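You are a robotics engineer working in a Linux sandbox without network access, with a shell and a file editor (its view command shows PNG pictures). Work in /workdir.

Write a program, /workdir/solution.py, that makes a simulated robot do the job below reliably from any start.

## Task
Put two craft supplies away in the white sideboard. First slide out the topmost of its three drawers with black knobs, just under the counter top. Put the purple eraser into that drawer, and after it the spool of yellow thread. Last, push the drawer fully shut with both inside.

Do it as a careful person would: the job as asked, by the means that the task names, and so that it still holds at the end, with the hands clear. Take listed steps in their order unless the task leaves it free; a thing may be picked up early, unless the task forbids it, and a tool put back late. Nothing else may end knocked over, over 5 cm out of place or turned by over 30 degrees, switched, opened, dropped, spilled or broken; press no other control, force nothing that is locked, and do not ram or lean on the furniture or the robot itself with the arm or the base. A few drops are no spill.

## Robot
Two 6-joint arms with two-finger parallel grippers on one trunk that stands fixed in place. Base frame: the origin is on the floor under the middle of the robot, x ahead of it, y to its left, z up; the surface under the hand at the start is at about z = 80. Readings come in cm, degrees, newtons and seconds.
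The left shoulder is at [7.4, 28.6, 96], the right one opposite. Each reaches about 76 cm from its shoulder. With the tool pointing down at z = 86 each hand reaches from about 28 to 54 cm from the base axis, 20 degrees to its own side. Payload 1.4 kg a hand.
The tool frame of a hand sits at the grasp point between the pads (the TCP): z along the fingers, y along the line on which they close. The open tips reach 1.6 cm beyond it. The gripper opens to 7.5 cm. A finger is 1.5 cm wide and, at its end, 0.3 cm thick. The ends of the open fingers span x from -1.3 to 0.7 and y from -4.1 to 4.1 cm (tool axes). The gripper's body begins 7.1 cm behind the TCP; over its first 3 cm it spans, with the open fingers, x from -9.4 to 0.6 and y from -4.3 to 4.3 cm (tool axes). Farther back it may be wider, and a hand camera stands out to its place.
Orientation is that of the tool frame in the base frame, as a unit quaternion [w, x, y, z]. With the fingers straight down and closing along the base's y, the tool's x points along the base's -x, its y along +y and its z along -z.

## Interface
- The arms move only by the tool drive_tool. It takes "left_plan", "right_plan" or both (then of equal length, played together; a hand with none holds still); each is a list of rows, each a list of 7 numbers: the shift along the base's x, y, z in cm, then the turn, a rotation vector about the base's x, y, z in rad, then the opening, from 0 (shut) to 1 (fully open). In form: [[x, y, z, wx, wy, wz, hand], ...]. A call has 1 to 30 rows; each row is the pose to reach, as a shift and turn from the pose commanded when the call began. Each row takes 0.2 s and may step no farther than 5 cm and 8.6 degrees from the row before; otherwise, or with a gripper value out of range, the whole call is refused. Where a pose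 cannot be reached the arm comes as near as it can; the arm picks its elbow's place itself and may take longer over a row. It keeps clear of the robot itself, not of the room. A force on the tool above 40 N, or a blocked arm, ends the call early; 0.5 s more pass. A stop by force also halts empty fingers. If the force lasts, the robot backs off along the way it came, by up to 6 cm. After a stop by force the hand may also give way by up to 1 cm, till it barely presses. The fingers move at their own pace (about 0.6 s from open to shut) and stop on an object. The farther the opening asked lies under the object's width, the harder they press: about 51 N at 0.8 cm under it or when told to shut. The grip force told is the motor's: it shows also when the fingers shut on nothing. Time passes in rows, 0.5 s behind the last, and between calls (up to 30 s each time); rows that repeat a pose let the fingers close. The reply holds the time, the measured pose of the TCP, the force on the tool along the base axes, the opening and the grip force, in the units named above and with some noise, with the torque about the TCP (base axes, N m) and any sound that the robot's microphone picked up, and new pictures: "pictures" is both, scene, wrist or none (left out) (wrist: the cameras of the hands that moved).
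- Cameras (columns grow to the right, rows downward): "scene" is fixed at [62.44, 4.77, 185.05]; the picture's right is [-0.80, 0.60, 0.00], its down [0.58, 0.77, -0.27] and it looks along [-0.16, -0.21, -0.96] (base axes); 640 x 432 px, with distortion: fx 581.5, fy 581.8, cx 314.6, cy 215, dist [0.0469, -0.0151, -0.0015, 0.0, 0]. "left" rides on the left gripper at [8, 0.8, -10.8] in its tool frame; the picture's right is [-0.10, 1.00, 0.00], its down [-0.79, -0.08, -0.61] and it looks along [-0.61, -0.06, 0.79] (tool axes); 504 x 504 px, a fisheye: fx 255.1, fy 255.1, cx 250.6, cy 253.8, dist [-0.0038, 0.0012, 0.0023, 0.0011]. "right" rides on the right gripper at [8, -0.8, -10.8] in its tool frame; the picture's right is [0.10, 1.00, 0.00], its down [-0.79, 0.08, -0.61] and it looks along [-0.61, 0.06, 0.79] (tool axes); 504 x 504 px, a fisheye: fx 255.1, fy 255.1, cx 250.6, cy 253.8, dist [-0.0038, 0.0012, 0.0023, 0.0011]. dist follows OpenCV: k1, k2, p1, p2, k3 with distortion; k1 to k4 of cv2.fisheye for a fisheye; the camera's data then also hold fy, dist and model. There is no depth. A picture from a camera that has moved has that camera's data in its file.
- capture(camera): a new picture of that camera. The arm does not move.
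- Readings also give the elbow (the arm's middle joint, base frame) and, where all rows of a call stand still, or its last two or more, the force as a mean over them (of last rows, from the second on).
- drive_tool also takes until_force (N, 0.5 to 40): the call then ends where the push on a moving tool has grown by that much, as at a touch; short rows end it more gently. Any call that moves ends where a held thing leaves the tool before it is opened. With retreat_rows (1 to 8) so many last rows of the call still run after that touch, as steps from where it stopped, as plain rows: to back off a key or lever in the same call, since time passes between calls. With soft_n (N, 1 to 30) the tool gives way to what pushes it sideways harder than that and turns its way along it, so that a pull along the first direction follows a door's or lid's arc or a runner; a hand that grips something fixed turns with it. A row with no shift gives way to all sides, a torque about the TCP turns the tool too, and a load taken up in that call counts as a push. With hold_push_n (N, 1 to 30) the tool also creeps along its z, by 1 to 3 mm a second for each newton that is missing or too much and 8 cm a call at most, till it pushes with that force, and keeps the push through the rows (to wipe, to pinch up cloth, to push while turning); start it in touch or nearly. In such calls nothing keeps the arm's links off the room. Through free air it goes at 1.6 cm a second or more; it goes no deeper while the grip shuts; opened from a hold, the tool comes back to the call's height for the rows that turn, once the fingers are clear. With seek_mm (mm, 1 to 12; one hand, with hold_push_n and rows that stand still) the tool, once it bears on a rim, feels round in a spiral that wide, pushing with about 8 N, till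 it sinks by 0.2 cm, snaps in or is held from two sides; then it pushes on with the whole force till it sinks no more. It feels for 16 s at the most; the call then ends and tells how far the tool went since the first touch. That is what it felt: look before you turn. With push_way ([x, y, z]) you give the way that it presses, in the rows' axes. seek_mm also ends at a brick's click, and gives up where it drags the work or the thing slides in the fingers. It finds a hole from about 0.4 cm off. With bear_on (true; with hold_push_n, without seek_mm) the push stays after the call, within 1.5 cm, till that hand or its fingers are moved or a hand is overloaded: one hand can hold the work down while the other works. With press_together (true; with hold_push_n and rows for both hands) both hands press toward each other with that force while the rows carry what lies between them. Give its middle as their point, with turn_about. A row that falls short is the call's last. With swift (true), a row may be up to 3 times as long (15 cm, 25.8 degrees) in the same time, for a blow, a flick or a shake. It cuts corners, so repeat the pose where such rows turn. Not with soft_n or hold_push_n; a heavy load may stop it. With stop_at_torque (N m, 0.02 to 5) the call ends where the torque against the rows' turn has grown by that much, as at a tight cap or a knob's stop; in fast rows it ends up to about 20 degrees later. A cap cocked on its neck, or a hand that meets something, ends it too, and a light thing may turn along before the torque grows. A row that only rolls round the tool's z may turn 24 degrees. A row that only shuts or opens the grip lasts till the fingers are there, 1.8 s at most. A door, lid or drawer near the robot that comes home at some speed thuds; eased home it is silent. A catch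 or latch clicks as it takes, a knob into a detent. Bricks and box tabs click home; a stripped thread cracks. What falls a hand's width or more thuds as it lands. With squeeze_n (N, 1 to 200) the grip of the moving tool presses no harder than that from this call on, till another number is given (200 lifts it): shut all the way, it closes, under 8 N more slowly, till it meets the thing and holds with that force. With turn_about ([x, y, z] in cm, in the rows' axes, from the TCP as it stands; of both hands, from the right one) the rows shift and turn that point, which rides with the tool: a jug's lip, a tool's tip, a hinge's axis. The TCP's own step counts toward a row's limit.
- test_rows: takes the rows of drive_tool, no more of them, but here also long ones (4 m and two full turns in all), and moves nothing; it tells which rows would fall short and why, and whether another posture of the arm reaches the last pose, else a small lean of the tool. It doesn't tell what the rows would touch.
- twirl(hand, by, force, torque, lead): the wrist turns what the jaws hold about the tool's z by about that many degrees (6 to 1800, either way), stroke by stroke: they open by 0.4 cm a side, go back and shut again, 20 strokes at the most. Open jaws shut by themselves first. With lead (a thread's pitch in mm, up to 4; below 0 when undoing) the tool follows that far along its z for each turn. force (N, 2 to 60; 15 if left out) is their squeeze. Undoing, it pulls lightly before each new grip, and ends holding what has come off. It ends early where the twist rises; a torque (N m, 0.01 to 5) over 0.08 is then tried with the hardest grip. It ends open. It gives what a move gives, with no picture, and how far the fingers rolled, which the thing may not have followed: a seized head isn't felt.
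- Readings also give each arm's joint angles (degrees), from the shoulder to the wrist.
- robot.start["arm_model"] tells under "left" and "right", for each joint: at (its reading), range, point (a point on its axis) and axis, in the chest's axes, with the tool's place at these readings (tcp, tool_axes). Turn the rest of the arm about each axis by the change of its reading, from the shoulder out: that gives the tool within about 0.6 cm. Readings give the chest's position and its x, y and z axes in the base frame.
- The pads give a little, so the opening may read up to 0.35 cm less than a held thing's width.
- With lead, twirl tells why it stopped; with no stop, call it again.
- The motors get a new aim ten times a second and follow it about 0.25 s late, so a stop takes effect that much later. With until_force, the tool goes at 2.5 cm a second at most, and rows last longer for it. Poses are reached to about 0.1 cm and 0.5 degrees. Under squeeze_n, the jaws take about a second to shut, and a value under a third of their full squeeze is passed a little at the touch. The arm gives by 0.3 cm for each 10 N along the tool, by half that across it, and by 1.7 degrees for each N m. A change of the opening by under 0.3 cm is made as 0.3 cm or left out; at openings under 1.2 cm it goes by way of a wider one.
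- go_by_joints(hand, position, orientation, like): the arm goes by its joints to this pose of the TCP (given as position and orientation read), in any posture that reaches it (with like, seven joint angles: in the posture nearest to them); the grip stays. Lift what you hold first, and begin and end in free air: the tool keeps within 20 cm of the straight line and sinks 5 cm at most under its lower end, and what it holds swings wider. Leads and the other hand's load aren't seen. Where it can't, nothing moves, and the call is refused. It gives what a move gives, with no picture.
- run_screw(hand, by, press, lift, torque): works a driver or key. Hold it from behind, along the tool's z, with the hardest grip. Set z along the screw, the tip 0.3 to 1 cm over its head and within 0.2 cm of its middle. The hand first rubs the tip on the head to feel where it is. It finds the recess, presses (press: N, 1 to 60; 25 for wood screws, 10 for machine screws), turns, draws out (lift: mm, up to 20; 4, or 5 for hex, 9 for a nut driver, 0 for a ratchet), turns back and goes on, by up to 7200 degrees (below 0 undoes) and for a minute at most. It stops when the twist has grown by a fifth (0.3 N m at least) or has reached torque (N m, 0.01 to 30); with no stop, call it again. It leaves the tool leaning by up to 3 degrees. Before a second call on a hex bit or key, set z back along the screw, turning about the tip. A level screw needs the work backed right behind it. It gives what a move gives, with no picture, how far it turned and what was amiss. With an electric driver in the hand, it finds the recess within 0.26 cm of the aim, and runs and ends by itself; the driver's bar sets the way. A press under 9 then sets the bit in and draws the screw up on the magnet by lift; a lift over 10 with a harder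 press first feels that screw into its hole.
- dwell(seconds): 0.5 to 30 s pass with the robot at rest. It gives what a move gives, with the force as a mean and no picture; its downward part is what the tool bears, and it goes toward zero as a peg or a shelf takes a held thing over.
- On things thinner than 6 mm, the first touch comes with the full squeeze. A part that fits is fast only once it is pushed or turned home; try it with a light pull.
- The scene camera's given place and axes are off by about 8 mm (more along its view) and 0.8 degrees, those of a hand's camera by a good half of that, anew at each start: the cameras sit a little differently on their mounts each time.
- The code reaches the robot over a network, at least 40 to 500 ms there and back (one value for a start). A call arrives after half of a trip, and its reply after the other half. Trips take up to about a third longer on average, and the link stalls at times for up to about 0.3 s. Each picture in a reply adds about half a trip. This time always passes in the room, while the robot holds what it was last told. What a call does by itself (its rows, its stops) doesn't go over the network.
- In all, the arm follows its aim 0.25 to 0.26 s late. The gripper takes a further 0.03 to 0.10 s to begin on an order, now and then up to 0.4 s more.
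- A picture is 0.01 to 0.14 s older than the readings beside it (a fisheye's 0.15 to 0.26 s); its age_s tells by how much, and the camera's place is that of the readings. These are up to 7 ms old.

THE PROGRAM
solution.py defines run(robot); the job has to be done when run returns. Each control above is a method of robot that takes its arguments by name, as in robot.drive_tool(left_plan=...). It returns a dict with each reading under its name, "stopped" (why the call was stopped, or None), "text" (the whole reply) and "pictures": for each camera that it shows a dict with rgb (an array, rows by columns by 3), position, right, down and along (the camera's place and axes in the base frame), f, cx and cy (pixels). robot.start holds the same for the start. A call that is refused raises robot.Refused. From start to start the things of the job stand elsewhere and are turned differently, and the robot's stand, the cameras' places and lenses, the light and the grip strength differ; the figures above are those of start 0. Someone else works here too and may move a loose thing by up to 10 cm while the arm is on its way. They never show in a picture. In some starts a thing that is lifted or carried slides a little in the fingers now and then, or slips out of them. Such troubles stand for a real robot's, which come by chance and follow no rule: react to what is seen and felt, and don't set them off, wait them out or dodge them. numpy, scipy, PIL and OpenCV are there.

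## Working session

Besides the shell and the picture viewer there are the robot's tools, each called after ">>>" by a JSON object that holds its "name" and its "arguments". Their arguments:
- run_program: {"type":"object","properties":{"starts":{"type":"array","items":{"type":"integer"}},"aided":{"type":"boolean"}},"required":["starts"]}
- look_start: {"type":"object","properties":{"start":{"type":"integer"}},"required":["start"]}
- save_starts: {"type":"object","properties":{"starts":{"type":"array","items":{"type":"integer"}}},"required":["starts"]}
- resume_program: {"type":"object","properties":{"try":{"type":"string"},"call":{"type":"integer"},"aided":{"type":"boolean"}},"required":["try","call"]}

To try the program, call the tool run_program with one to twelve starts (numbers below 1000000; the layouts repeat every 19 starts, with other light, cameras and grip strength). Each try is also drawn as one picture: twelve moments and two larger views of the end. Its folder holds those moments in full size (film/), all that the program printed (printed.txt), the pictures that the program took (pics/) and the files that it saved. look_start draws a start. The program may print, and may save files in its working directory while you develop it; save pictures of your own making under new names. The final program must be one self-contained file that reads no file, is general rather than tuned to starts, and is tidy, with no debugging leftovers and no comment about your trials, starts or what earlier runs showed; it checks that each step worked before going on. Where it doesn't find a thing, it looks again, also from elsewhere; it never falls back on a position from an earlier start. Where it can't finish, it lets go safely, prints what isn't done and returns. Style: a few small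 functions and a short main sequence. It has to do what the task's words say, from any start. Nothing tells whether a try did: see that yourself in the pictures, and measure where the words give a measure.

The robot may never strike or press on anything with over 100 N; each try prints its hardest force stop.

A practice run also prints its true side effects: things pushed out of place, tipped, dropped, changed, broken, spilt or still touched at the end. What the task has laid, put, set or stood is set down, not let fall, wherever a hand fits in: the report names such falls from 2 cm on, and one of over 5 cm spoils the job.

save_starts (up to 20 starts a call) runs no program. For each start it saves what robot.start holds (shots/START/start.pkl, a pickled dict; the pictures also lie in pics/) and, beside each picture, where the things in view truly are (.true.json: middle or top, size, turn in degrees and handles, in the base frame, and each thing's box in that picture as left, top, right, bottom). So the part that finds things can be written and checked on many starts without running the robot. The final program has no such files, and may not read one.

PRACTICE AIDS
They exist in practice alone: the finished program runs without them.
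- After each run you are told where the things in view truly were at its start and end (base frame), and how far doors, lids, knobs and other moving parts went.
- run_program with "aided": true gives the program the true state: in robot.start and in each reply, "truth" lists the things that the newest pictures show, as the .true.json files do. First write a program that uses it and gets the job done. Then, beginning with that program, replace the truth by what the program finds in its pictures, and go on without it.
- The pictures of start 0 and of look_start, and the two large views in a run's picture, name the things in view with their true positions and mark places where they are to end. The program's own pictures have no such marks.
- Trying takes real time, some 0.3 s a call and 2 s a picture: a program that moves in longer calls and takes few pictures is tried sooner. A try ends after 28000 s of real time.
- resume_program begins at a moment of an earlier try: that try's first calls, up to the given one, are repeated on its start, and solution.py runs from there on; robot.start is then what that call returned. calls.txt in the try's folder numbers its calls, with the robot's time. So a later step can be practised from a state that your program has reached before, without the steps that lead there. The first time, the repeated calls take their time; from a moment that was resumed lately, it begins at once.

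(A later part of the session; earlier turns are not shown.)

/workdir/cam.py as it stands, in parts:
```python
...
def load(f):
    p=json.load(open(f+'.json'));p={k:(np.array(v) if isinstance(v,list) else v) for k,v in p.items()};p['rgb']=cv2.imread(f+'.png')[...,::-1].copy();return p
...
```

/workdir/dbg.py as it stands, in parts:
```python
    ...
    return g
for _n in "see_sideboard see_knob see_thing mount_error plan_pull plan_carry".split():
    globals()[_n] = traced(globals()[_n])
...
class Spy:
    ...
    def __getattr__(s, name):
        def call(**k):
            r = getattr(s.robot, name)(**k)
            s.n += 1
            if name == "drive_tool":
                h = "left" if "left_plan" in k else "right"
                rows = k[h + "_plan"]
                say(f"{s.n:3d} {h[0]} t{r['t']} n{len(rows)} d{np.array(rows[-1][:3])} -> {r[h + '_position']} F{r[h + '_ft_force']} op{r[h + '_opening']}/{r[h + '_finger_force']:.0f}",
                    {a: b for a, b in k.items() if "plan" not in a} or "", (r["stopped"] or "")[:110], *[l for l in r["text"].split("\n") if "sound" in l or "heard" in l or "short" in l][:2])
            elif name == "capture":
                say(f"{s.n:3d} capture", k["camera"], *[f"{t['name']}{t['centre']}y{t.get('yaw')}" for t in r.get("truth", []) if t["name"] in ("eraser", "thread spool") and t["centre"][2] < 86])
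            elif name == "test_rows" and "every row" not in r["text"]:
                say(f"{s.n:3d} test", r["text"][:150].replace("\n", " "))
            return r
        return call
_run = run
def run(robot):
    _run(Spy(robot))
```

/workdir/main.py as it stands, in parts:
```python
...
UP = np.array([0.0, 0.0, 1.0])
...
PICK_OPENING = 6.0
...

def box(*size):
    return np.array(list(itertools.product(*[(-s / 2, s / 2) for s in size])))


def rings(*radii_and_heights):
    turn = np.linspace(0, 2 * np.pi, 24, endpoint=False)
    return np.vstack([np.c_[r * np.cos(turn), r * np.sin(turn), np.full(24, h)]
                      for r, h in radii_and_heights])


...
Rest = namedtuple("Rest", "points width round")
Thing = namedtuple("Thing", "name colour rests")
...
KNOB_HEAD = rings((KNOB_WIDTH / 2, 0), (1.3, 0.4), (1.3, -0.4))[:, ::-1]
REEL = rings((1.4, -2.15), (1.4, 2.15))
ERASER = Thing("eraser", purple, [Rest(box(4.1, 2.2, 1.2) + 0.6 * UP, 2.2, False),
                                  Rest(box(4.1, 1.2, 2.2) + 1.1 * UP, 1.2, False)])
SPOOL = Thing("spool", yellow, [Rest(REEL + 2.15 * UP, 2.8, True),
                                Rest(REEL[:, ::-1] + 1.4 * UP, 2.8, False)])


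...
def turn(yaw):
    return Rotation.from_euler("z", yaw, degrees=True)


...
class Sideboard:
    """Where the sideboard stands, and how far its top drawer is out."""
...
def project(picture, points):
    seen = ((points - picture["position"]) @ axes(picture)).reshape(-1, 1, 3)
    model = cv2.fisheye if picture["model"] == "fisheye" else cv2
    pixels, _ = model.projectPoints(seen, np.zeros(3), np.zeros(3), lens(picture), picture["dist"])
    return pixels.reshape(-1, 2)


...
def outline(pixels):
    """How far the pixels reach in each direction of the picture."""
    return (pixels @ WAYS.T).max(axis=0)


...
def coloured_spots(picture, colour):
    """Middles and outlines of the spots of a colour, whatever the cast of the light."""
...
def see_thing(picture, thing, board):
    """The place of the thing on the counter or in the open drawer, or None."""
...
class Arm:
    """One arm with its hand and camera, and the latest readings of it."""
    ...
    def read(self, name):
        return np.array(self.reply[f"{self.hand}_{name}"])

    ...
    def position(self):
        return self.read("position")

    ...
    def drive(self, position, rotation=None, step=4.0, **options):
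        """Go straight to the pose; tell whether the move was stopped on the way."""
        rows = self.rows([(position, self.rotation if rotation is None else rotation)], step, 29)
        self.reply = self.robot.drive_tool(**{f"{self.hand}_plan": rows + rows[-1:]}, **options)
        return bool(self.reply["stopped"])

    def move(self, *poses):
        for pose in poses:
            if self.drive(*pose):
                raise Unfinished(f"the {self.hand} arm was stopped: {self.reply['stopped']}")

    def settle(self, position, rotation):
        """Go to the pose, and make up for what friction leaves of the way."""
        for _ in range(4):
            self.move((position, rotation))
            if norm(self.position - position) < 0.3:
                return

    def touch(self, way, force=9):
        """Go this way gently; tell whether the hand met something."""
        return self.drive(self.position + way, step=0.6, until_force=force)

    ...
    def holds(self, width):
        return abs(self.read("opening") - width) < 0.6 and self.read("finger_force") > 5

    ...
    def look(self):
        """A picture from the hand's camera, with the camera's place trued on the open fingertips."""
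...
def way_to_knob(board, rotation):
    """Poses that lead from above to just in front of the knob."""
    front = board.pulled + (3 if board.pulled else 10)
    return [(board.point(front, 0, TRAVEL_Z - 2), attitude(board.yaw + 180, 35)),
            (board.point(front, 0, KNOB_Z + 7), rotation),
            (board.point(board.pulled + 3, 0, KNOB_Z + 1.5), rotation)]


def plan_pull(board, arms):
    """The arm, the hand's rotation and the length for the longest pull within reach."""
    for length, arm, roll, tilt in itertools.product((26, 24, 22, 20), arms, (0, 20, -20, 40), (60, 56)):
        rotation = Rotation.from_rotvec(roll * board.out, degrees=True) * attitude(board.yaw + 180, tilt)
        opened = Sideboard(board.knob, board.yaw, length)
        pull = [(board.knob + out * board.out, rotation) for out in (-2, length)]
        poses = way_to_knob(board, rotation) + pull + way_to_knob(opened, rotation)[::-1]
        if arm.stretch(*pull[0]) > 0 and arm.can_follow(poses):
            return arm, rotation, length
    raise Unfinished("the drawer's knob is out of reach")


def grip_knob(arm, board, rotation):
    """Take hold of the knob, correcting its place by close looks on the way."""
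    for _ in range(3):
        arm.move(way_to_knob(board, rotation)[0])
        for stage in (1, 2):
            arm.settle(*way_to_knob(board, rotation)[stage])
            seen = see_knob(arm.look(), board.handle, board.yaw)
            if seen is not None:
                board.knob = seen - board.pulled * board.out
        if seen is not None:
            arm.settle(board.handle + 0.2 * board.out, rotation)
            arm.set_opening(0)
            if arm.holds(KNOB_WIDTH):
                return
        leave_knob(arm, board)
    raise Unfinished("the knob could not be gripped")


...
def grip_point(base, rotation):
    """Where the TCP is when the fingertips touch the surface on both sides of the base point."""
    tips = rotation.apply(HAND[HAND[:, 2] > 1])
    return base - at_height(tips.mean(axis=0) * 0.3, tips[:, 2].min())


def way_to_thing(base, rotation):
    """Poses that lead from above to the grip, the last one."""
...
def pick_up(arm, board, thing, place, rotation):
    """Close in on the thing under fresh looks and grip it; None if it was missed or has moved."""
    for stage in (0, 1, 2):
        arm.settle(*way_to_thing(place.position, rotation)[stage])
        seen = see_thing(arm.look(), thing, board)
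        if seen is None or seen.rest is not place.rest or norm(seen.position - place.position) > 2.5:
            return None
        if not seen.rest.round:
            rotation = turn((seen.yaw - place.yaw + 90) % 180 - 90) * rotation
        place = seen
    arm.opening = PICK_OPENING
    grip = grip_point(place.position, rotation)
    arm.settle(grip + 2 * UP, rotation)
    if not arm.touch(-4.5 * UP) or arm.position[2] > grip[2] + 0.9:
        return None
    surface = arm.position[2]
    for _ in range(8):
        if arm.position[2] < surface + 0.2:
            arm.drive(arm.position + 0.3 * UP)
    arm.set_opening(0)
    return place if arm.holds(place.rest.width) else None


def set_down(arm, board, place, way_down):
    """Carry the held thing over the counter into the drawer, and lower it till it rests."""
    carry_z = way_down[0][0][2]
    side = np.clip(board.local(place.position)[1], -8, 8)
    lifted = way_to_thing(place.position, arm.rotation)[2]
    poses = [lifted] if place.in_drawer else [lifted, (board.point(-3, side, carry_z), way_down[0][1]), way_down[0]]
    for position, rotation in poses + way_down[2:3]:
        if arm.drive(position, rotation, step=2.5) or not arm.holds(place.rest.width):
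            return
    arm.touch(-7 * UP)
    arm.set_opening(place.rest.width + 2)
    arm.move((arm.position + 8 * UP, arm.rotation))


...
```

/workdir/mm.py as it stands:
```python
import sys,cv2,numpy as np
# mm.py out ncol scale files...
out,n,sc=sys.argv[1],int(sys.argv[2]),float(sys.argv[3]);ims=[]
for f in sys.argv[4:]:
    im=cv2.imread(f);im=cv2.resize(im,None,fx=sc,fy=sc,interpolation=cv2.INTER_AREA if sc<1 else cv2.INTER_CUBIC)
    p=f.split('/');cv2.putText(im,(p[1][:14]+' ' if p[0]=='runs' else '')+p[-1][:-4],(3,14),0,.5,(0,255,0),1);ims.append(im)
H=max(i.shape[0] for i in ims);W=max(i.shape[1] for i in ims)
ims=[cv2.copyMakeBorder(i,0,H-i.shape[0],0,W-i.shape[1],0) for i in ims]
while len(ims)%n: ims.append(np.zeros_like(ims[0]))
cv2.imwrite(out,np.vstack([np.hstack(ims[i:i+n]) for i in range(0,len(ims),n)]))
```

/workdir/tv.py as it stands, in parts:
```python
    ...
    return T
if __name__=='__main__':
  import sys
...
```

View /workdir/runs/007_start0/film.png

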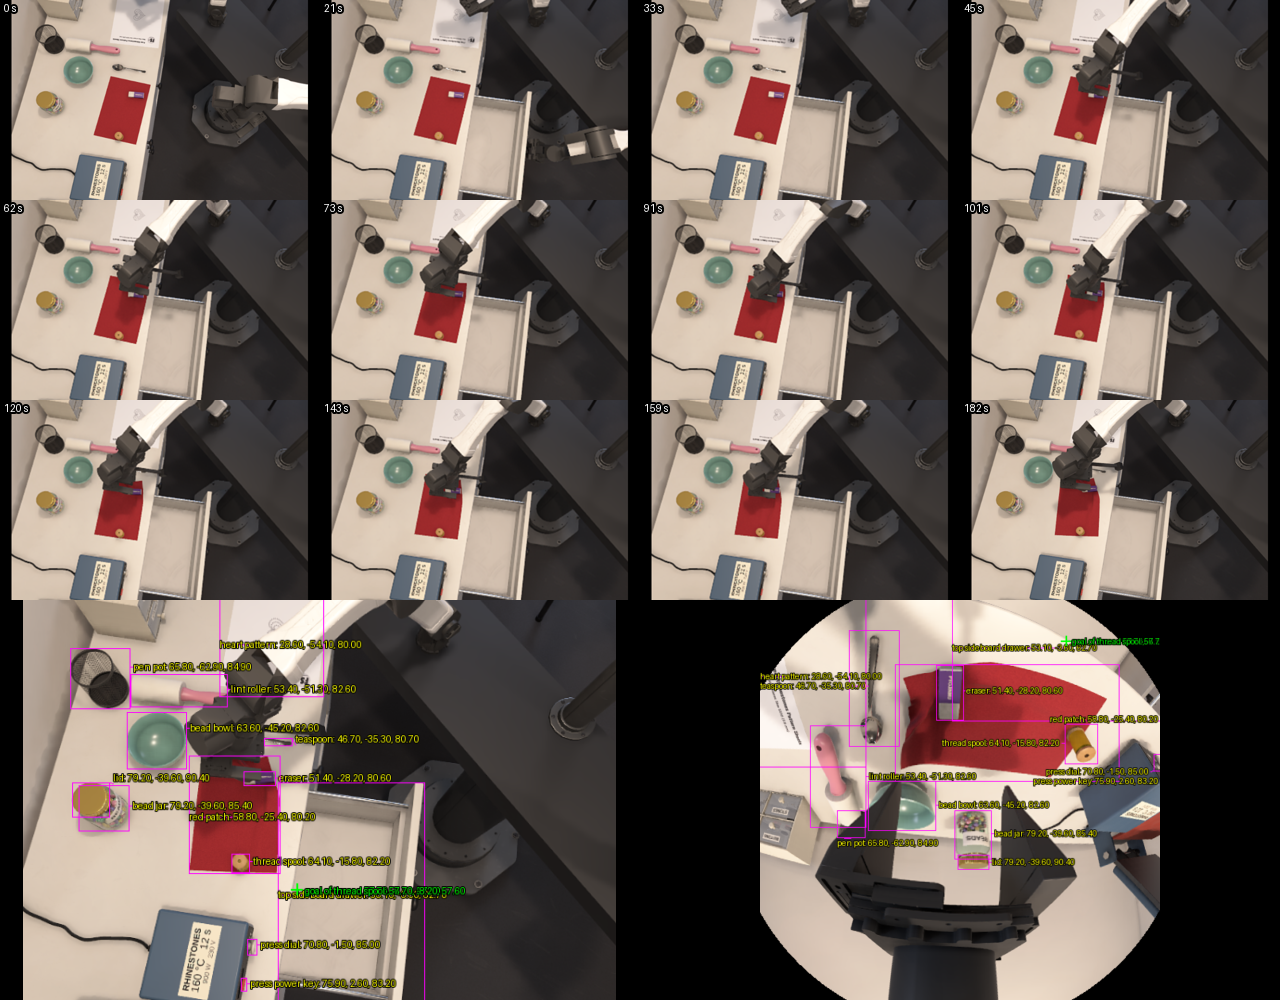

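```bash
cd /workdir && ls runs/007_start0/pics | grep png | head -30 | tr '\n' ' '; cat > t3.py <<'E'
import numpy as np,main as M,cam,cv2,sys
ims=[]
for f in sys.argv[1:]:
    p=cam.load(f)
    for th in (M.ERASER,M.SPOOL):
        sp=M.coloured_spots(p,th.colour)
        B=M.Sideboard(np.array([56.4,-6.9,66]),135,24);pl=M.see_thing(p,th,B)
        if pl is None: continue
        px=M.project(p,M.turn(pl.yaw).apply(pl.rest.points)+pl.position);c=px.mean(0).astype(int)
        im=cv2.copyMakeBorder(p['rgb'][...,::-1],60,60,60,60,0)[c[1]:c[1]+120,c[0]:c[0]+120];im=cv2.resize(im,None,fx=4,fy=4,interpolation=cv2.INTER_CUBIC)
        h=cv2.convexHull(((px-c+60+.5)*4-.5).astype(np.int32));cv2.polylines(im,[h],True,(0,255,0),1)
        cv2.putText(im,'%s z%.2f'%(f[-9:],pl.position[2]),(3,14),0,.5,(0,255,0),1);ims.append(im)
while len(ims)%3: ims.append(ims[0]*0)
cv2.imwrite('tmp/a.png',np.vstack([np.hstack(ims[i:i+3]) for i in range(0,len(ims),3)]))
E
python3 t3.py runs/007_start0/pics/{041,045,048}_right
```

```text
000_left.png 000_right.png 000_scene.png 005_left.png 011_left.png 014_left.png 026_right.png 030_scene.png 031_right.png 038_right.png 041_right.png 042_right.png 048_right.png 053_right.png 056_right.png 062_right.png 063_right.png 068_right.png 071_right.png 074_right.png 080_right.png 081_right.png 087_right.png 089_right.png 095_right.png 102_right.png 103_right.png 108_right.png 111_right.png 114_right.png Traceback (most recent call last):
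  File "/workdir/t3.py", line 4, in <module>
    p=cam.load(f)
  File "/workdir/cam.py", line 4, in load
    p=json.load(open(f+'.json'));p={k:(np.array(v) if isinstance(v,list) else v) for k,v in p.items()};p['rgb']=cv2.imread(f+'.png')[...,::-1].copy();return p
                ~~~~^^^^^^^^^^^
FileNotFoundError: [Errno 2] No such file or directory: 'runs/007_start0/pics/045_right.json'
```

View /workdir/tmp/a.png

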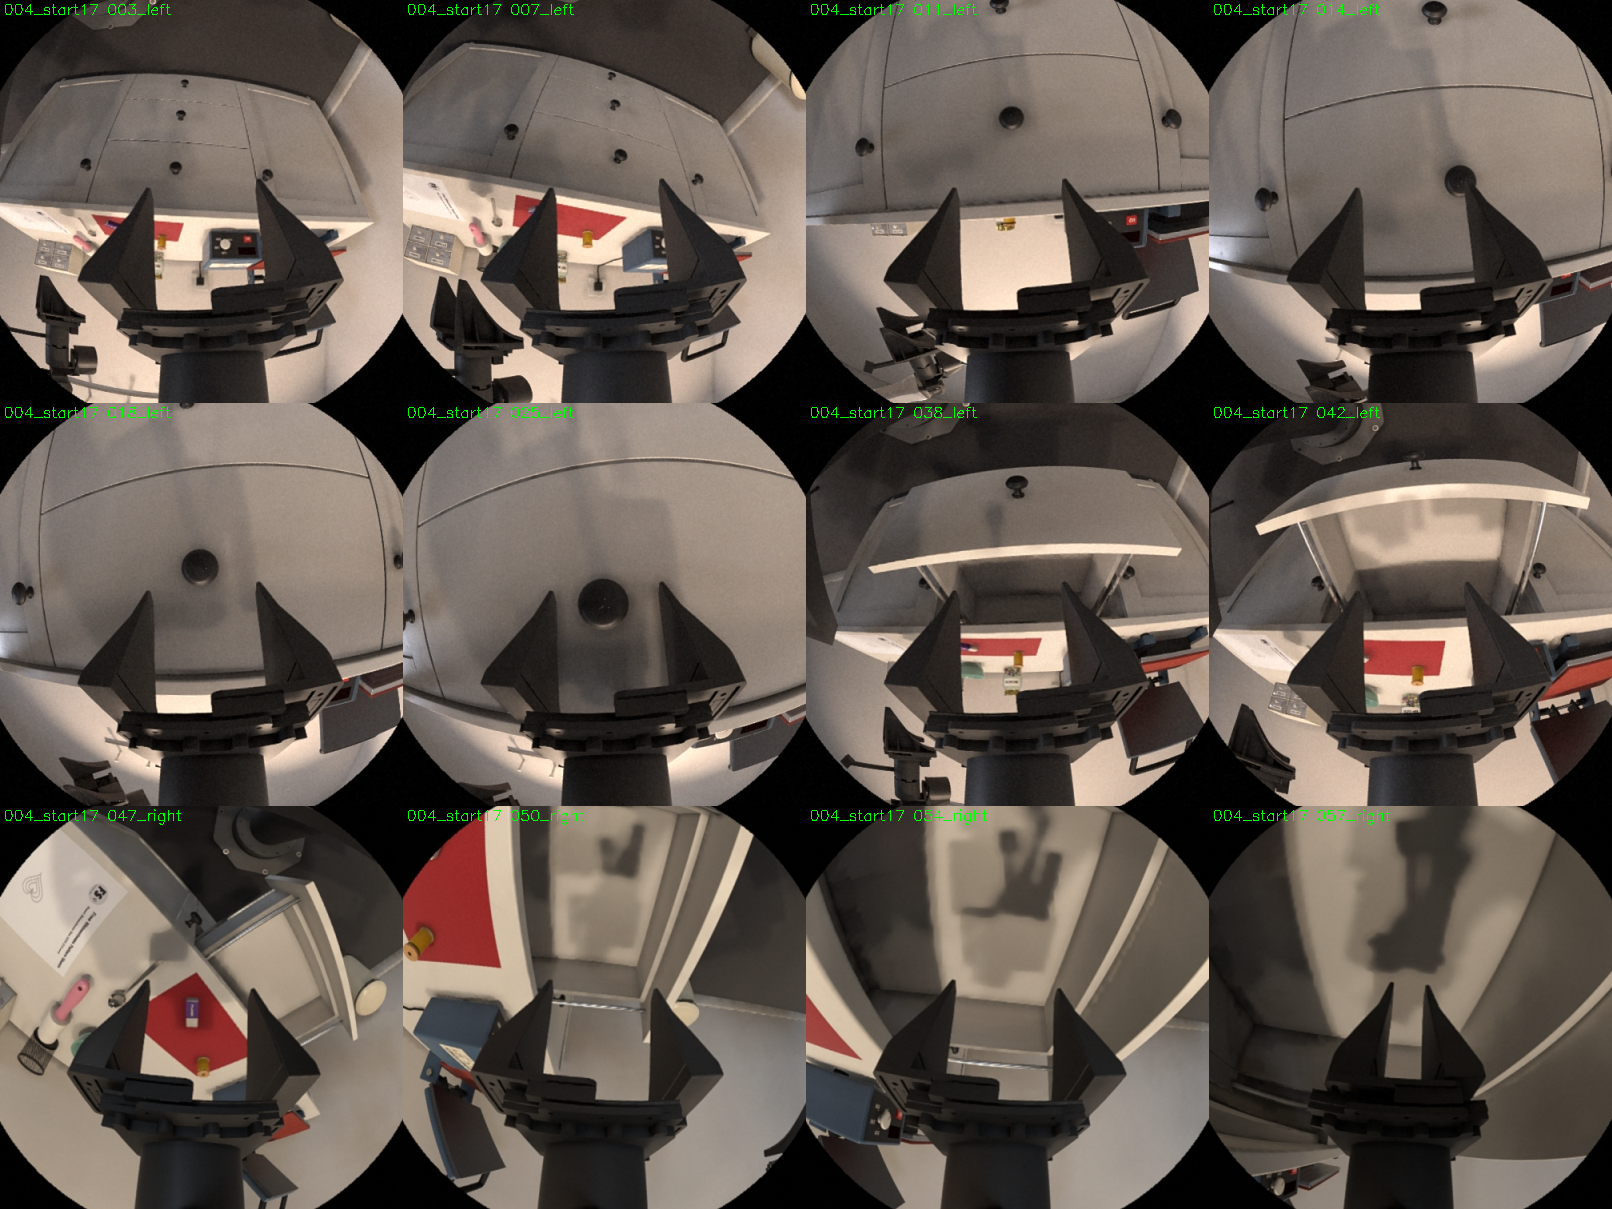

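```bash
cd /workdir && python3 t3.py runs/007_start0/pics/{048,053,056}_right
```

```text
(no output)
```

View /workdir/tmp/a.png

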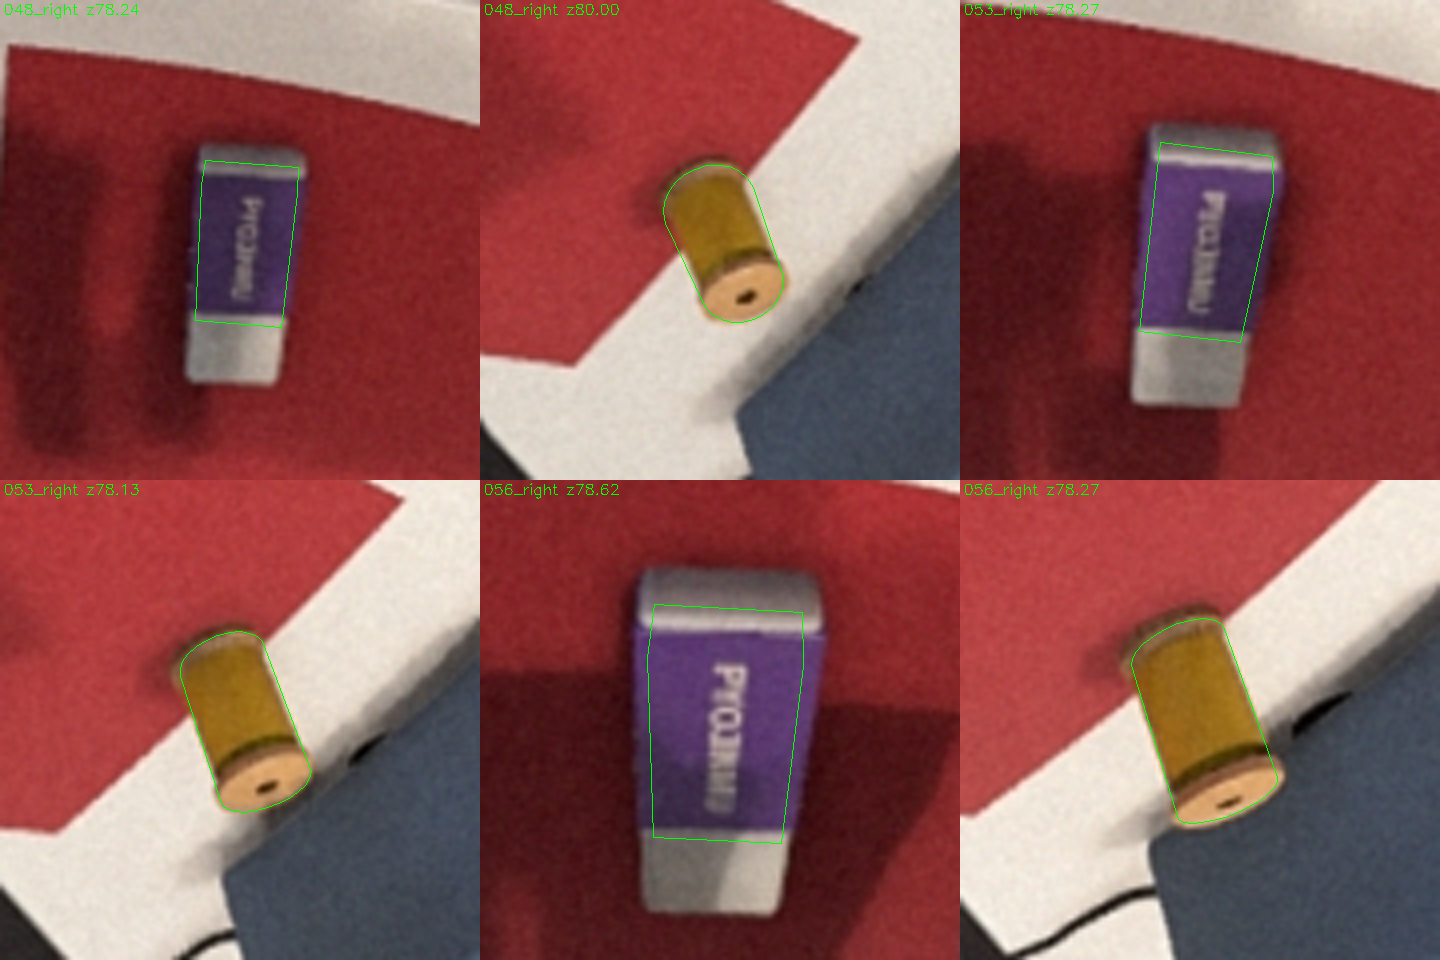

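```bash
cd /workdir && cat > t4.py <<'E'
import numpy as np,main as M,cam,cv2,sys,glob
from scipy.optimize import least_squares
np.set_printoptions(precision=2,suppress=True,linewidth=200)
B=M.Sideboard(np.array([56.4,-6.9,66]),135,24)
def sleeve(l,w,h=1.2): return np.array([[x*l/2,y*w/2,h] for x in(-1,1) for y in(-1,1)]+[[x*l/4,y*w/2,0.2] for x in(-1,1) for y in(-1,1)])
def reel(r,b): return M.rings((r,b),(1.4,4.0),(1.4,4.3))
for f in sorted(glob.glob('runs/007_start0/pics/*right.png'))[3:16]:
    p=cam.load(f[:-4]);o=f[-13:]+' cam z%.1f '%p['position'][2]
    for th,mod,x0 in((M.ERASER,sleeve,[4,2.2]),(M.SPOOL,reel,[1.3,.4])):
        pl=M.see_thing(p,th,B)
        if pl is None: continue
        c=M.project(p,pl.position[None]+[0,0,1])[0];seen=min(M.coloured_spots(p,th.colour),key=lambda s:np.linalg.norm(s[0]-c))[1]
        s=least_squares(lambda v:M.outline(M.project(p,M.turn(v[2]).apply(mod(*v[3:]))+[v[0],v[1],80.05]))-seen,[*pl.position[:2],pl.yaw,*x0])
        o+=f' | {s.x[[0,1,3,4]]} rms {np.sqrt(2*s.cost/24):.2f}'
    print(o)
E
python3 t4.py; python3 mm.py tmp/a.png 3 1 runs/007_start0/pics/{005,011,014}_left.png
```

```text
038_right.png cam z101.4  | [ 49.24 -24.92   3.72   2.33] rms 0.35 | [ 63.13 -15.28   1.23   0.84] rms 0.43
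041_right.png cam z101.4  | [ 49.24 -24.91   3.79   2.28] rms 0.25 | [ 63.13 -15.29   1.23   0.86] rms 0.42
042_right.png cam z101.4  | [ 49.22 -24.92   3.8    2.3 ] rms 0.21 | [ 63.16 -15.31   1.31   0.91] rms 0.46
048_right.png cam z99.7  | [ 49.22 -24.84   3.8    2.33] rms 0.37 | [ 62.97 -15.29   1.27   1.01] rms 0.45
053_right.png cam z95.5  | [ 49.33 -24.54   3.78   2.29] rms 0.46 | [ 62.58 -15.07   1.16   1.05] rms 0.77
056_right.png cam z90.6  | [ 49.51 -24.43   3.76   2.26] rms 0.34 | [ 61.4  -15.3    1.05   1.34] rms 1.71
062_right.png cam z100.3  | [ 49.17 -24.99   3.67   2.32] rms 0.37 | [ 63.29 -15.37   1.28   0.79] rms 0.46
063_right.png cam z100.3  | [ 49.17 -25.     3.66   2.32] rms 0.34 | [ 63.29 -15.37   1.29   0.81] rms 0.49
068_right.png cam z100.1  | [ 49.18 -24.86   3.8    2.35] rms 0.21 | [ 62.85 -15.15   1.21   0.91] rms 0.58
071_right.png cam z95.2  | [ 49.33 -24.88   3.85   2.31] rms 0.43 | [ 62.33 -15.38   1.14   1.09] rms 0.87
074_right.png cam z90.7  | [ 49.48 -24.63   3.75   2.24] rms 0.34 | [ 61.22 -15.46   1.05   1.36] rms 1.82
080_right.png cam z100.7  | [ 49.17 -25.37   3.71   2.3 ] rms 0.27 | [ 63.21 -15.5    1.32   0.86] rms 0.44
081_right.png cam z100.7  | [ 49.18 -25.38   3.74   2.28] rms 0.23 | [ 63.21 -15.5    1.27   0.79] rms 0.41
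```

View /workdir/tmp/a.png

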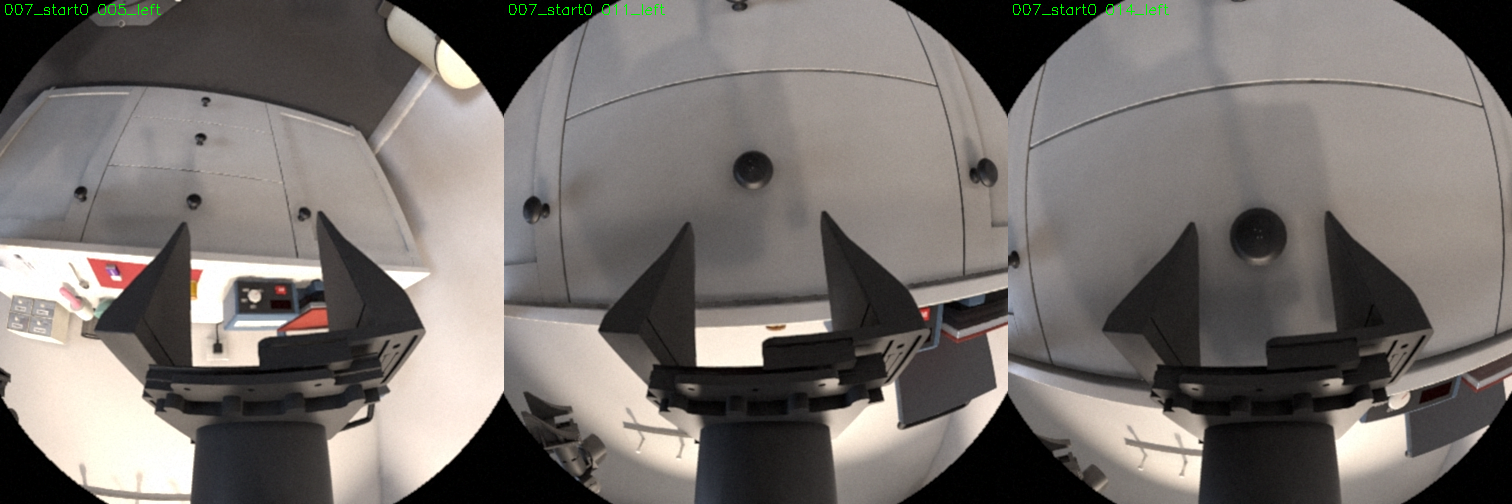

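```bash
cd /workdir && python3 - <<'E'
s=open('main.py').read()
s=s.replace('''def box(*size):
    return np.array(list(itertools.product(*[(-s / 2, s / 2) for s in size])))
''','''def sleeve(length, width, height):
    """A paper sleeve with open ends: its top face, and what its sides add to the outline."""
    return np.array([[x * reach, y * width, z] for x in (-0.5, 0.5) for y in (-0.5, 0.5)
                     for reach, z in ((length, height), (length / 2, 0.2))])
''')
s=s.replace('''REEL = rings((1.4, -2.15), (1.4, 2.15))
ERASER = Thing("eraser", purple, [Rest(box(4.1, 2.2, 1.2) + 0.6 * UP, 2.2, False),
                                  Rest(box(4.1, 1.2, 2.2) + 1.1 * UP, 1.2, False)])
SPOOL = Thing("spool", yellow, [Rest(REEL + 2.15 * UP, 2.8, True),
                                Rest(REEL[:, ::-1] + 1.4 * UP, 2.8, False)])
''','''ERASER = Thing("eraser", purple, [Rest(sleeve(3.76, 2.28, 1.2), 2.2, False),
                                  Rest(sleeve(3.76, 1.28, 2.2), 1.2, False)])
SPOOL = Thing("spool", yellow, [Rest(rings((1.27, 0.45), (1.4, 4.0), (1.4, 4.3)), 2.7, True),
                                Rest(rings((1.35, -2), (1.35, 2))[:, ::-1] + 1.4 * UP, 2.7, False)])
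''')
s=s.replace("itertools.product((26, 24, 22, 20), arms","itertools.product((25, 23, 21, 19), arms").replace("opened = Sideboard(board.knob, board.yaw, length)","opened = Sideboard(board.knob, board.yaw, length + 1)")
a=s.index("    for stage in (0, 1, 2):\n        arm.settle(*way_to_thing");b=s.index("def set_down")
s=s[:a]+'''    for stage in (0, 1, 2):
        arm.move(way_to_thing(place.position, rotation)[stage])
        seen = see_thing(arm.look(), thing, board)
        if seen is None or seen.rest is not place.rest or norm((seen.position - place.position)[:2]) > 2.5:
            return None
        if not seen.rest.round:
            rotation = turn((seen.yaw - place.yaw + 90) % 180 - 90) * rotation
        place = seen
    arm.opening = PICK_OPENING
    grip = grip_point(place.position, rotation)
    arm.settle(grip + 2 * UP, rotation)
    touched = arm.touch(-4.5 * UP)
    surface = arm.position[2]
    for _ in range(8):
        if arm.position[2] < surface + 0.2:
            arm.drive(arm.position + 0.3 * UP)
    if not touched or surface > grip[2] + 1.0:
        return None
    arm.set_opening(0)
    return place if arm.holds(place.rest.width) else None


'''+s[b:]
s=s.replace('''        for stage in (1, 2):
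            arm.settle(*way_to_knob(board, rotation)[stage])''','''        for stage in (1, 2):
            arm.move(way_to_knob(board, rotation)[stage])''')
open('main.py','w').write(s)
d=open('dbg.py').read()
d=d.replace("_run = run\n",'''_so = Arm.set_opening
def set_opening(self, opening):
    if opening == 0 or 0 < opening < 5:
        self.robot.capture(camera=self.hand)
    _so(self, opening)
    if opening == 0:
        self.robot.capture(camera=self.hand)
Arm.set_opening = set_opening
_run = run
''').replace('''            s.n += 1
''','''            s.n += 1
            if name == "capture": s.last = r
''')
d=d.replace('"mount_error plan_pull','"plan_pull').replace("see_thing mount_error plan_pull","see_thing plan_pull")
open('dbg.py','w').write(d)
E
cat main.py dbg.py > solution.py; head -12 runs/007_start0/calls.txt | cut -c1-150
```

```text
1 1.0 s drive_tool
2 2.2 s drive_tool
3 2.4 s test_rows
4 4.2 s drive_tool
5 4.4 s capture
6 4.8 s test_rows
7 7.1 s drive_tool
8 9.8 s drive_tool
9 10.8 s drive_tool
10 11.1 s capture
11 12.7 s drive_tool
12 12.8 s capture
```

>>> {"name": "run_program", "arguments": {"starts": [0], "aided": true}}

```text
start 0: the program ran to its end; ended at 233 s after 226 calls; force stops 0; side effects: none; picture: runs/008_start0/film.png
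truly, at the start (base frame, cm): top sideboard drawer middle [70.4, -20.9, 62.7], slid to 0.0 (shut 0.0, open 40.8); eraser middle [50.7, -24.5, 80.6], turned -42.0 degrees; thread spool middle [65.6, -14.5, 82.2], turned -65.0 degrees; heart pattern middle [28.6, -54.1, 80.0], its own corners [[31.1, -36.1, 80.0], [10.8, -57.8, 80.0], [26.2, -72.1, 80.0], [46.5, -50.4, 80.0]], 100% lying open; teaspoon middle [46.7, -35.3, 80.7], turned -45.0 degrees; thread spool middle [44.5, -78.6, 89.2], turned -135.0 degrees; lint roller middle [53.4, -51.3, 82.6], turned -45.0 degrees; button middle [51.8, -71.5, 87.2], turned -135.0 degrees; pot lid middle [51.4, -72.2, 83.0], turned -135.0 degrees; small buttons drawer middle [52.5, -75.0, 88.5], slid to 0.0 (shut 0.0, open 9.0); small thread drawer middle [45.3, -82.2, 88.5], slid to 0.0 (shut 0.0, open 9.0); thread spool middle [43.9, -83.6, 89.2], turned -85.0 degrees; button middle [52.2, -77.5, 87.2], turned -15.0 degrees; trimmings box middle [49.2, -78.8, 86.4], turned -135.0 degrees; small stones drawer middle [52.5, -75.0, 82.2], slid to 0.0 (shut 0.0, open 9.0); small spares drawer middle [45.3, -82.2, 82.2], slid to 0.0 (shut 0.0, open 9.0)
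truly, at the end (base frame, cm): top sideboard drawer middle [53.7, -4.1, 62.7], slid to 23.72 (shut 0.0, open 40.8); eraser middle [51.4, -0.4, 58.1], turned 44.0 degrees; top sideboard drawer inside top [58.3, -8.8, 57.6], turned -135.0 degrees; thread spool middle [66.6, -15.4, 82.2], turned -95.0 degrees; red patch middle [60.7, -22.7, 80.5], its own corners [[65.3, -8.9, 80.0], [47.0, -25.5, 80.0], [58.9, -37.3, 80.0], [70.0, -17.8, 81.4]], 83% lying open; press dial middle [70.8, -1.5, 85.0], turned to 0.0 degrees (shut 0.0, open 270.0); press power key middle [75.9, 2.6, 83.2], slid to -0.0 (shut 0.0, open 0.2); lid middle [79.2, -39.6, 90.4], turned -135.0 degrees; bead jar middle [79.2, -39.6, 85.4], turned -135.0 degrees; teaspoon middle [46.7, -35.3, 80.7], turned -45.0 degrees; bead bowl middle [63.6, -45.2, 82.6], turned -135.0 degrees; heat press cord middle [96.2, -25.1, 81.3]; heat press middle [96.0, 0.9, 86.7], turned -135.0 degrees; lint roller middle [53.4, -51.3, 82.6], turned -45.0 degrees; heat press plug middle [103.8, -35.9, 90.0], turned -135.0 degrees; press platen middle [103.0, 5.9, 104.8], turned to 55.0 degrees (shut 0.0, open 55.0)
truly, parts that move: top sideboard drawer slides from 0 (shut) to 408 (open) mm: 0 at the start, 0 to 237.2 on the way, 237.2 at the end; small buttons drawer slides from 0 (shut) to 90 (open) mm: 0 at the start, 0 to 0 on the way, 0 at the end; small thread drawer slides from 0 (shut) to 90 (open) mm: 0 at the start, 0 to 0 on the way, 0 at the end; small stones drawer slides from 0 (shut) to 90 (open) mm: 0 at the start, 0 to 0 on the way, 0 at the end; small spares drawer slides from 0 (shut) to 90 (open) mm: 0 at the start, 0 to 0 on the way, 0 at the end; press dial turns from 0 (shut) to 270 (open) degrees: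 0 at the start, 0 to 0 on the way, 0 at the end; press power key slides from 0 (shut) to 2 (open) mm: -0 at the start, -0 to -0 on the way, -0 at the end; middle sideboard drawer slides from 0 (shut) to 408 (open) mm: 0 at the start, 0 to 0 on the way, 0 at the end
Not done: the spool could not be picked up
```

```bash
cd /workdir && sed -i 's/thread spool/sp/; s/stopped in row \([0-9]*\) (right hand): the force on the tool changed.*/TOUCH \1/' runs/008_start0/log.txt; sed -n '36,135p' runs/008_start0/log.txt | cut -c1-170
```

```text
 26 r t34.1 n2 d[0. 0. 0.] -> [25.31, -42.33, 99.97] F[3.0, -1.4, 2.0] op7.51/0  
 27 r t35.1 n2 d[-0.31  0.33  0.03] -> [24.87, -41.95, 100.01] F[1.4, -2.2, 0.4] op7.51/0  
 28 capture scene eraser[50.7, -24.5, 80.6]y-42.0 sp[65.6, -14.5, 82.2]y-65.0
   see_thing eraser = P([ 49.95 -24.32  80.03] y138 w2.2) 0.1s
 29 capture right eraser[50.7, -24.5, 80.6]y-42.0 sp[65.6, -14.5, 82.2]y-65.0
   see_thing spool = None 0.0s
   plan_carry = [R(h-42 t20 l0),[[[49.65 -1.82 67.84],R(h45 t20 l0)],[[49.65 -1.82 62.84],R(h45 t20 l0)],[[49.65 -1.82 59.34],R(h45 t20 l0)]]] 0.7s
>> pick_up right B([56.32 -8.18 67.31] y134.8 p24.23) eraser P([ 49.95 -24.32  80.03] y138 w2.2) R(h-42 t20 l0)
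 31 r t38.5 n9 d[22.34 20.07 -5.34] -> [46.73, -21.49, 94.76] F[-2.7, -1.5, 0.1] op7.51/0  
 32 capture right eraser[50.7, -24.5, 80.6]y-42.0 sp[65.6, -14.5, 82.2]y-65.0
   see_thing eraser = P([ 49.4  -24.31  79.76] y139 w2.2) 0.1s
 33 r t40.0 n3 d[ 1.19 -1.54 -5.06] -> [48.19, -22.89, 90.13] F[1.0, 2.0, 2.0] op7.51/0  
 34 capture right eraser[50.7, -24.5, 80.6]y-42.0 sp[65.6, -14.5, 82.2]y-65.0
   see_thing eraser = P([ 49.61 -24.38  79.58] y139 w2.2) 0.0s
 35 r t41.6 n3 d[ 1.24 -1.33 -5.31] -> [49.51, -24.44, 84.81] F[0.3, 0.1, 1.7] op7.51/0  
 36 capture right eraser[50.7, -24.5, 80.6]y-42.0 sp[65.6, -14.5, 82.2]y-65.0
   see_thing eraser = P([ 49.76 -24.1   79.5 ] y139 w2.2) 0.0s
 37 r t42.9 n2 d[ 0.07  0.5  -1.57] -> [49.64, -24.13, 83.22] F[-0.6, -0.7, 0.8] op5.99/0  
 38 r t45.2 n9 d[ 0.   0.  -4.5] -> [49.97, -24.1, 81.8] F[0.7, 0.6, 1.3] op5.99/0 {'until_force': 9} TOUCH 7
 39 r t47.0 n2 d[0.  0.  0.3] -> [49.89, -24.08, 81.84] F[-4.0, -1.9, 0.3] op5.99/0  
 40 r t48.0 n2 d[0.  0.  0.3] -> [49.99, -24.06, 81.99] F[-0.7, -0.9, -1.5] op5.99/0  
 41 r t49.1 n2 d[0.  0.  0.3] -> [49.87, -24.07, 82.03] F[-0.9, -0.4, -1.5] op5.99/0  
 42 capture right eraser[50.7, -24.5, 80.6]y-42.0 sp[65.6, -14.5, 82.2]y-65.0
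 43 r t51.7 n2 d[0. 0. 0.] -> [49.91, -23.91, 82.35] F[-1.3, -0.9, -3.0] op2.11/51  
 44 capture right eraser[50.6, -24.6, 80.9]y-42.0 sp[65.6, -14.5, 82.2]y-65.0
<< pick_up = P([ 49.76 -24.1   79.5 ] y139 w2.2)
>> set_down right B([56.32 -8.18 67.31] y134.8 p24.23) P([ 49.76 -24.1   79.5 ] y139 w2.2) [[[49.65 -1.82 67.84],R(h45 t20 l0)],[[49.65 -1.82 62.84],R(h45 t20 l0)],[[49.6
 45 r t53.0 n2 d[-0.33 -0.03  2.42] -> [49.61, -23.96, 84.72] F[0.3, -0.6, -1.7] op2.11/51  
 46 r t56.3 n13 d[3.15 8.01 2.28] -> [52.98, -16.04, 88.15] F[-5.3, -2.4, -1.6] op2.11/51  
 47 r t58.4 n7 d[-3.33 14.22 -1.15] -> [49.67, -1.65, 86.87] F[-10.2, -7.2, -1.8] op2.11/51  
 48 r t61.2 n11 d[ -0.02  -0.17 -24.03] -> [49.6, -1.86, 63.06] F[-5.0, -2.9, 2.2] op2.11/51  
 49 r t64.0 n13 d[ 0.  0. -7.] -> [50.75, -0.93, 59.73] F[-0.5, -1.0, 2.0] op2.11/51 {'until_force': 9} TOUCH 9
 50 capture right eraser[51.4, -0.4, 58.3]y44.0 sp[65.6, -14.5, 82.2]y-65.0
 51 r t65.7 n2 d[0. 0. 0.] -> [50.49, -1.19, 59.49] F[2.6, 2.3, -1.3] op4.22/0  
 52 r t67.1 n4 d[0. 0. 8.] -> [50.56, -1.2, 67.16] F[4.7, 3.2, -2.7] op4.22/0  
<< set_down = None
 53 r t70.2 n2 d[0. 0. 0.] -> [50.44, -1.24, 66.85] F[2.4, 0.8, 0.7] op7.51/0  
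 54 capture right eraser[51.4, -0.4, 58.1]y44.0 sp[65.6, -14.5, 82.2]y-65.0
   see_thing eraser = P([50.96 -0.97 56.6 ] y45 w2.2 DRAWER) 0.1s
<< stow = None
 55 r t72.7 n8 d[-1.68 -1.09 27.15] -> [48.45, -2.39, 93.1] F[-4.6, -4.2, -3.7] op7.51/0  
>> stow right B([56.32 -8.18 67.31] y134.8 p24.23) spool
 56 capture right eraser[51.4, -0.4, 58.1]y44.0 sp[65.6, -14.5, 82.2]y-65.0
   see_thing spool = P([ 65.68 -14.68  80.11] y0 w2.7r) 0.0s
 57 capture right eraser[51.4, -0.4, 58.1]y44.0 sp[65.6, -14.5, 82.2]y-65.0
   see_thing eraser = None 0.0s
   plan_carry = [R(h14 t39 l0),[[[55.23  3.74 67.78],R(h45 t39 l-0)],[[55.23  3.74 62.78],R(h45 t39 l-0)],[[55.23  3.74 59.28],R(h45 t39 l-0)]]] 0.8s
>> pick_up right B([56.32 -8.18 67.31] y134.8 p24.23) spool P([ 65.68 -14.68  80.11] y0 w2.7r) R(h14 t39 l0)
 59 r t75.4 n6 d[ 10.78 -13.95  -0.04] -> [59.38, -16.54, 93.72] F[5.6, 1.8, 1.5] op7.51/0  
 60 capture right eraser[51.4, -0.4, 58.1]y44.0 sp[65.6, -14.5, 82.2]y-65.0
   see_thing spool = P([ 65.56 -14.91  79.09] y0 w2.7r) 0.0s
 61 r t77.0 n3 d[ 2.78  0.75 -5.56] -> [61.65, -15.89, 88.62] F[-5.2, -1.8, -0.1] op7.51/0  
 62 capture right eraser[51.4, -0.4, 58.1]y44.0 sp[65.6, -14.5, 82.2]y-65.0
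   see_thing spool = P([ 66.47 -14.41  78.79] y0 w2.7r) 0.0s
 63 r t78.5 n3 d[ 4.46  1.39 -4.64] -> [66.62, -14.39, 84.44] F[-9.5, -2.3, 0.6] op7.51/0  
 64 capture right eraser[51.4, -0.4, 58.1]y44.0 sp[65.6, -14.5, 82.2]y-65.0
   see_thing spool = P([ 68.6  -13.41  77.68] y-0 w2.7r) 0.0s
 65 r t79.8 n2 d[ 1.62  0.89 -3.07] -> [68.43, -13.82, 81.71] F[-7.9, -2.5, 1.2] op5.99/0  
 66 r t81.0 n2 d[-0.19  0.32 -0.34] -> [68.42, -13.2, 81.82] F[-7.2, -2.6, 1.2] op5.99/0  
 67 r t82.1 n2 d[-0.18 -0.3  -0.45] -> [68.61, -13.07, 81.71] F[-10.8, -3.5, 1.2] op5.99/0  
 68 r t83.2 n2 d[-0.37 -0.43 -0.34] -> [68.51, -13.44, 81.76] F[-0.1, 0.4, 2.8] op5.99/0  
 69 r t84.5 n9 d[ 0.   0.  -4.5] -> [68.82, -13.35, 81.99] F[1.7, 0.4, 0.4] op5.99/0 {'until_force': 9} TOUCH 3
 70 r t85.5 n2 d[0.  0.  0.3] -> [68.67, -13.43, 81.81] F[-3.0, 0.1, -0.6] op5.99/0  
 71 r t86.5 n2 d[0.  0.  0.3] -> [68.78, -13.48, 82.82] F[-5.5, -1.3, -0.7] op5.99/0  
<< pick_up = None
 72 r t87.8 n2 d[0. 0. 0.] -> [68.75, -13.44, 82.81] F[-4.9, -0.5, 0.6] op7.51/0  
 73 r t89.5 n5 d[-5.8  -1.53 11.19] -> [62.95, -14.88, 92.74] F[4.6, 1.6, -0.7] op7.51/0  
 74 capture right eraser[51.4, -0.4, 58.1]y44.0 sp[65.6, -14.4, 82.2]y-61.0
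   see_thing spool = P([ 65.74 -14.9   79.33] y-0 w2.7r) 0.0s
 75 capture right eraser[51.4, -0.4, 58.1]y44.0 sp[65.6, -14.4, 82.2]y-61.0
   see_thing eraser = None 0.0s
   plan_carry = [R(h14 t39 l0),[[[55.23  3.74 67.78],R(h45 t39 l-0)],[[55.23  3.74 62.78],R(h45 t39 l-0)],[[55.23  3.74 59.28],R(h45 t39 l-0)]]] 0.8s
>> pick_up right B([56.32 -8.18 67.31] y134.8 p24.23) spool P([ 65.74 -14.9   79.33] y-0 w2.7r) R(h14 t39 l0)
 77 r t91.6 n3 d[-3.67 -1.66 -0.46] -> [59.08, -16.61, 92.38] F[1.5, 1.5, 0.0] op7.51/0  
 78 capture right eraser[51.4, -0.4, 58.1]y44.0 sp[65.6, -14.4, 82.2]y-61.0
   see_thing spool = P([ 65.88 -14.85  78.99] y0 w2.7r) 0.0s
 79 r t93.2 n3 d[ 3.39  0.89 -4.32] -> [62.17, -15.71, 89.23] F[4.6, 0.5, 1.7] op7.51/0  
 80 capture right eraser[51.4, -0.4, 58.1]y44.0 sp[65.6, -14.4, 82.2]y-61.0
   see_thing spool = P([ 66.66 -14.39  78.82] y0 w2.7r) 0.0s
 81 r t94.7 n3 d[ 4.13  1.23 -5.22] -> [66.61, -14.61, 84.06] F[-5.9, -1.4, 0.7] op7.51/0  
 82 capture right eraser[51.4, -0.4, 58.1]y44.0 sp[65.6, -14.4, 82.2]y-61.0
   see_thing spool = P([ 68.83 -13.58  77.68] y-0 w2.7r) 0.0s
 83 r t96.2 n2 d[ 1.86  0.94 -2.69] -> [68.92, -13.88, 81.95] F[-6.7, -3.2, 1.0] op5.99/0  
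 84 r t97.3 n2 d[-0.45  0.21 -0.58] -> [69.0, -13.43, 81.71] F[6.3, 0.9, 3.6] op5.99/0  
 85 r t98.3 n2 d[-0.53 -0.24 -0.34] -> [68.95, -13.47, 81.66] F[1.7, 0.2, 1.8] op5.99/0  
 86 r t99.4 n2 d[-0.48 -0.2  -0.29] -> [68.69, -13.57, 81.68] F[6.2, 2.3, 2.3] op5.99/0  
 87 r t101.0 n9 d[ 0.   0.  -4.5] -> [68.88, -13.49, 81.8] F[-1.6, 0.0, 0.2] op5.99/0 {'until_force': 9} TOUCH 5
 88 r t102.8 n2 d[0.  0.  0.3] -> [68.82, -13.45, 81.67] F[11.8, 3.5, -0.1] op5.99/0  
 89 r t103.9 n2 d[0.  0.  0.3] -> [68.65, -13.51, 81.65] F[-3.7, -1.5, -1.4] op5.99/0  
 90 r t105.0 n2 d[0.  0.  0.3] -> [68.68, -13.55, 82.34] F[-4.5, -1.3, -0.1] op5.99/0  
<< pick_up = None
 91 r t106.8 n2 d[0. 0. 0.] -> [68.68, -13.5, 82.34] F[-0.6, 0.1, -0.5] op7.51/0  
 92 r t108.4 n5 d[-4.84 -1.27 11.66] -> [64.21, -14.62, 93.4] F[7.2, 2.5, 0.4] op7.51/0  
 93 capture right eraser[51.4, -0.4, 58.1]y44.0 sp[65.6, -14.4, 82.2]y-61.0
   see_thing spool = P([ 65.84 -14.89  79.22] y-0 w2.7r) 0.0s
 94 capture right eraser[51.4, -0.4, 58.1]y44.0 sp[65.6, -14.4, 82.2]y-61.0
   see_thing eraser = None 0.0s
   plan_carry = [R(h14 t39 l0),[[[55.23  3.74 67.78],R(h45 t39 l-0)],[[55.23  3.74 62.78],R(h45 t39 l-0)],[[55.23  3.74 59.28],R(h45 t39 l-0)]]] 0.8s
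>> pick_up right B([56.32 -8.18 67.31] y134.8 p24.23) spool P([ 65.84 -14.89  79.22] y-0 w2.7r) R(h14 t39 l0)
 96 r t110.6 n3 d[-4.83 -1.91 -1.22] -> [59.09, -16.63, 92.18] F[6.2, 2.2, 0.5] op7.51/0  
```

```bash
cd /workdir && ls runs/008_start0/pics | grep png | head -26 | tr '\n' ' '; cat > pk.py <<'E'
# pk.py rundir n1 n2 ... -> picture stems of the captures with these call numbers
import sys,glob,re
def stems(run,ns):
    caps=[int(l.split()[0]) for l in open(run+'/calls.txt') if 'capture' in l]
    pics=sorted(f[:-4] for f in glob.glob(run+'/pics/*.png') if '/000_' not in f)
    return [pics[caps.index(int(n))] for n in ns]
if __name__=='__main__':
    ext=''
    if sys.argv[1]=='-p': ext='.png';sys.argv.pop(1)
    print(' '.join(s+ext for s in stems(sys.argv[1],sys.argv[2:])))
E
python3 t3.py $(python3 pk.py runs/008_start0 60 62 64); cp tmp/a.png tmp/b.png; python3 mm.py tmp/a.png 3 1 $(python3 pk.py -p runs/008_start0 42 44 50 54 62 64)
```

```text
000_left.png 000_right.png 000_scene.png 005_left.png 010_left.png 012_left.png 017_left.png 019_left.png 029_right.png 033_scene.png 034_right.png 037_right.png 039_right.png 042_right.png 049_right.png 051_right.png 060_right.png 065_right.png 067_right.png 068_right.png 072_right.png 074_right.png 076_right.png 088_right.png 089_right.png 093_right.png 
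```

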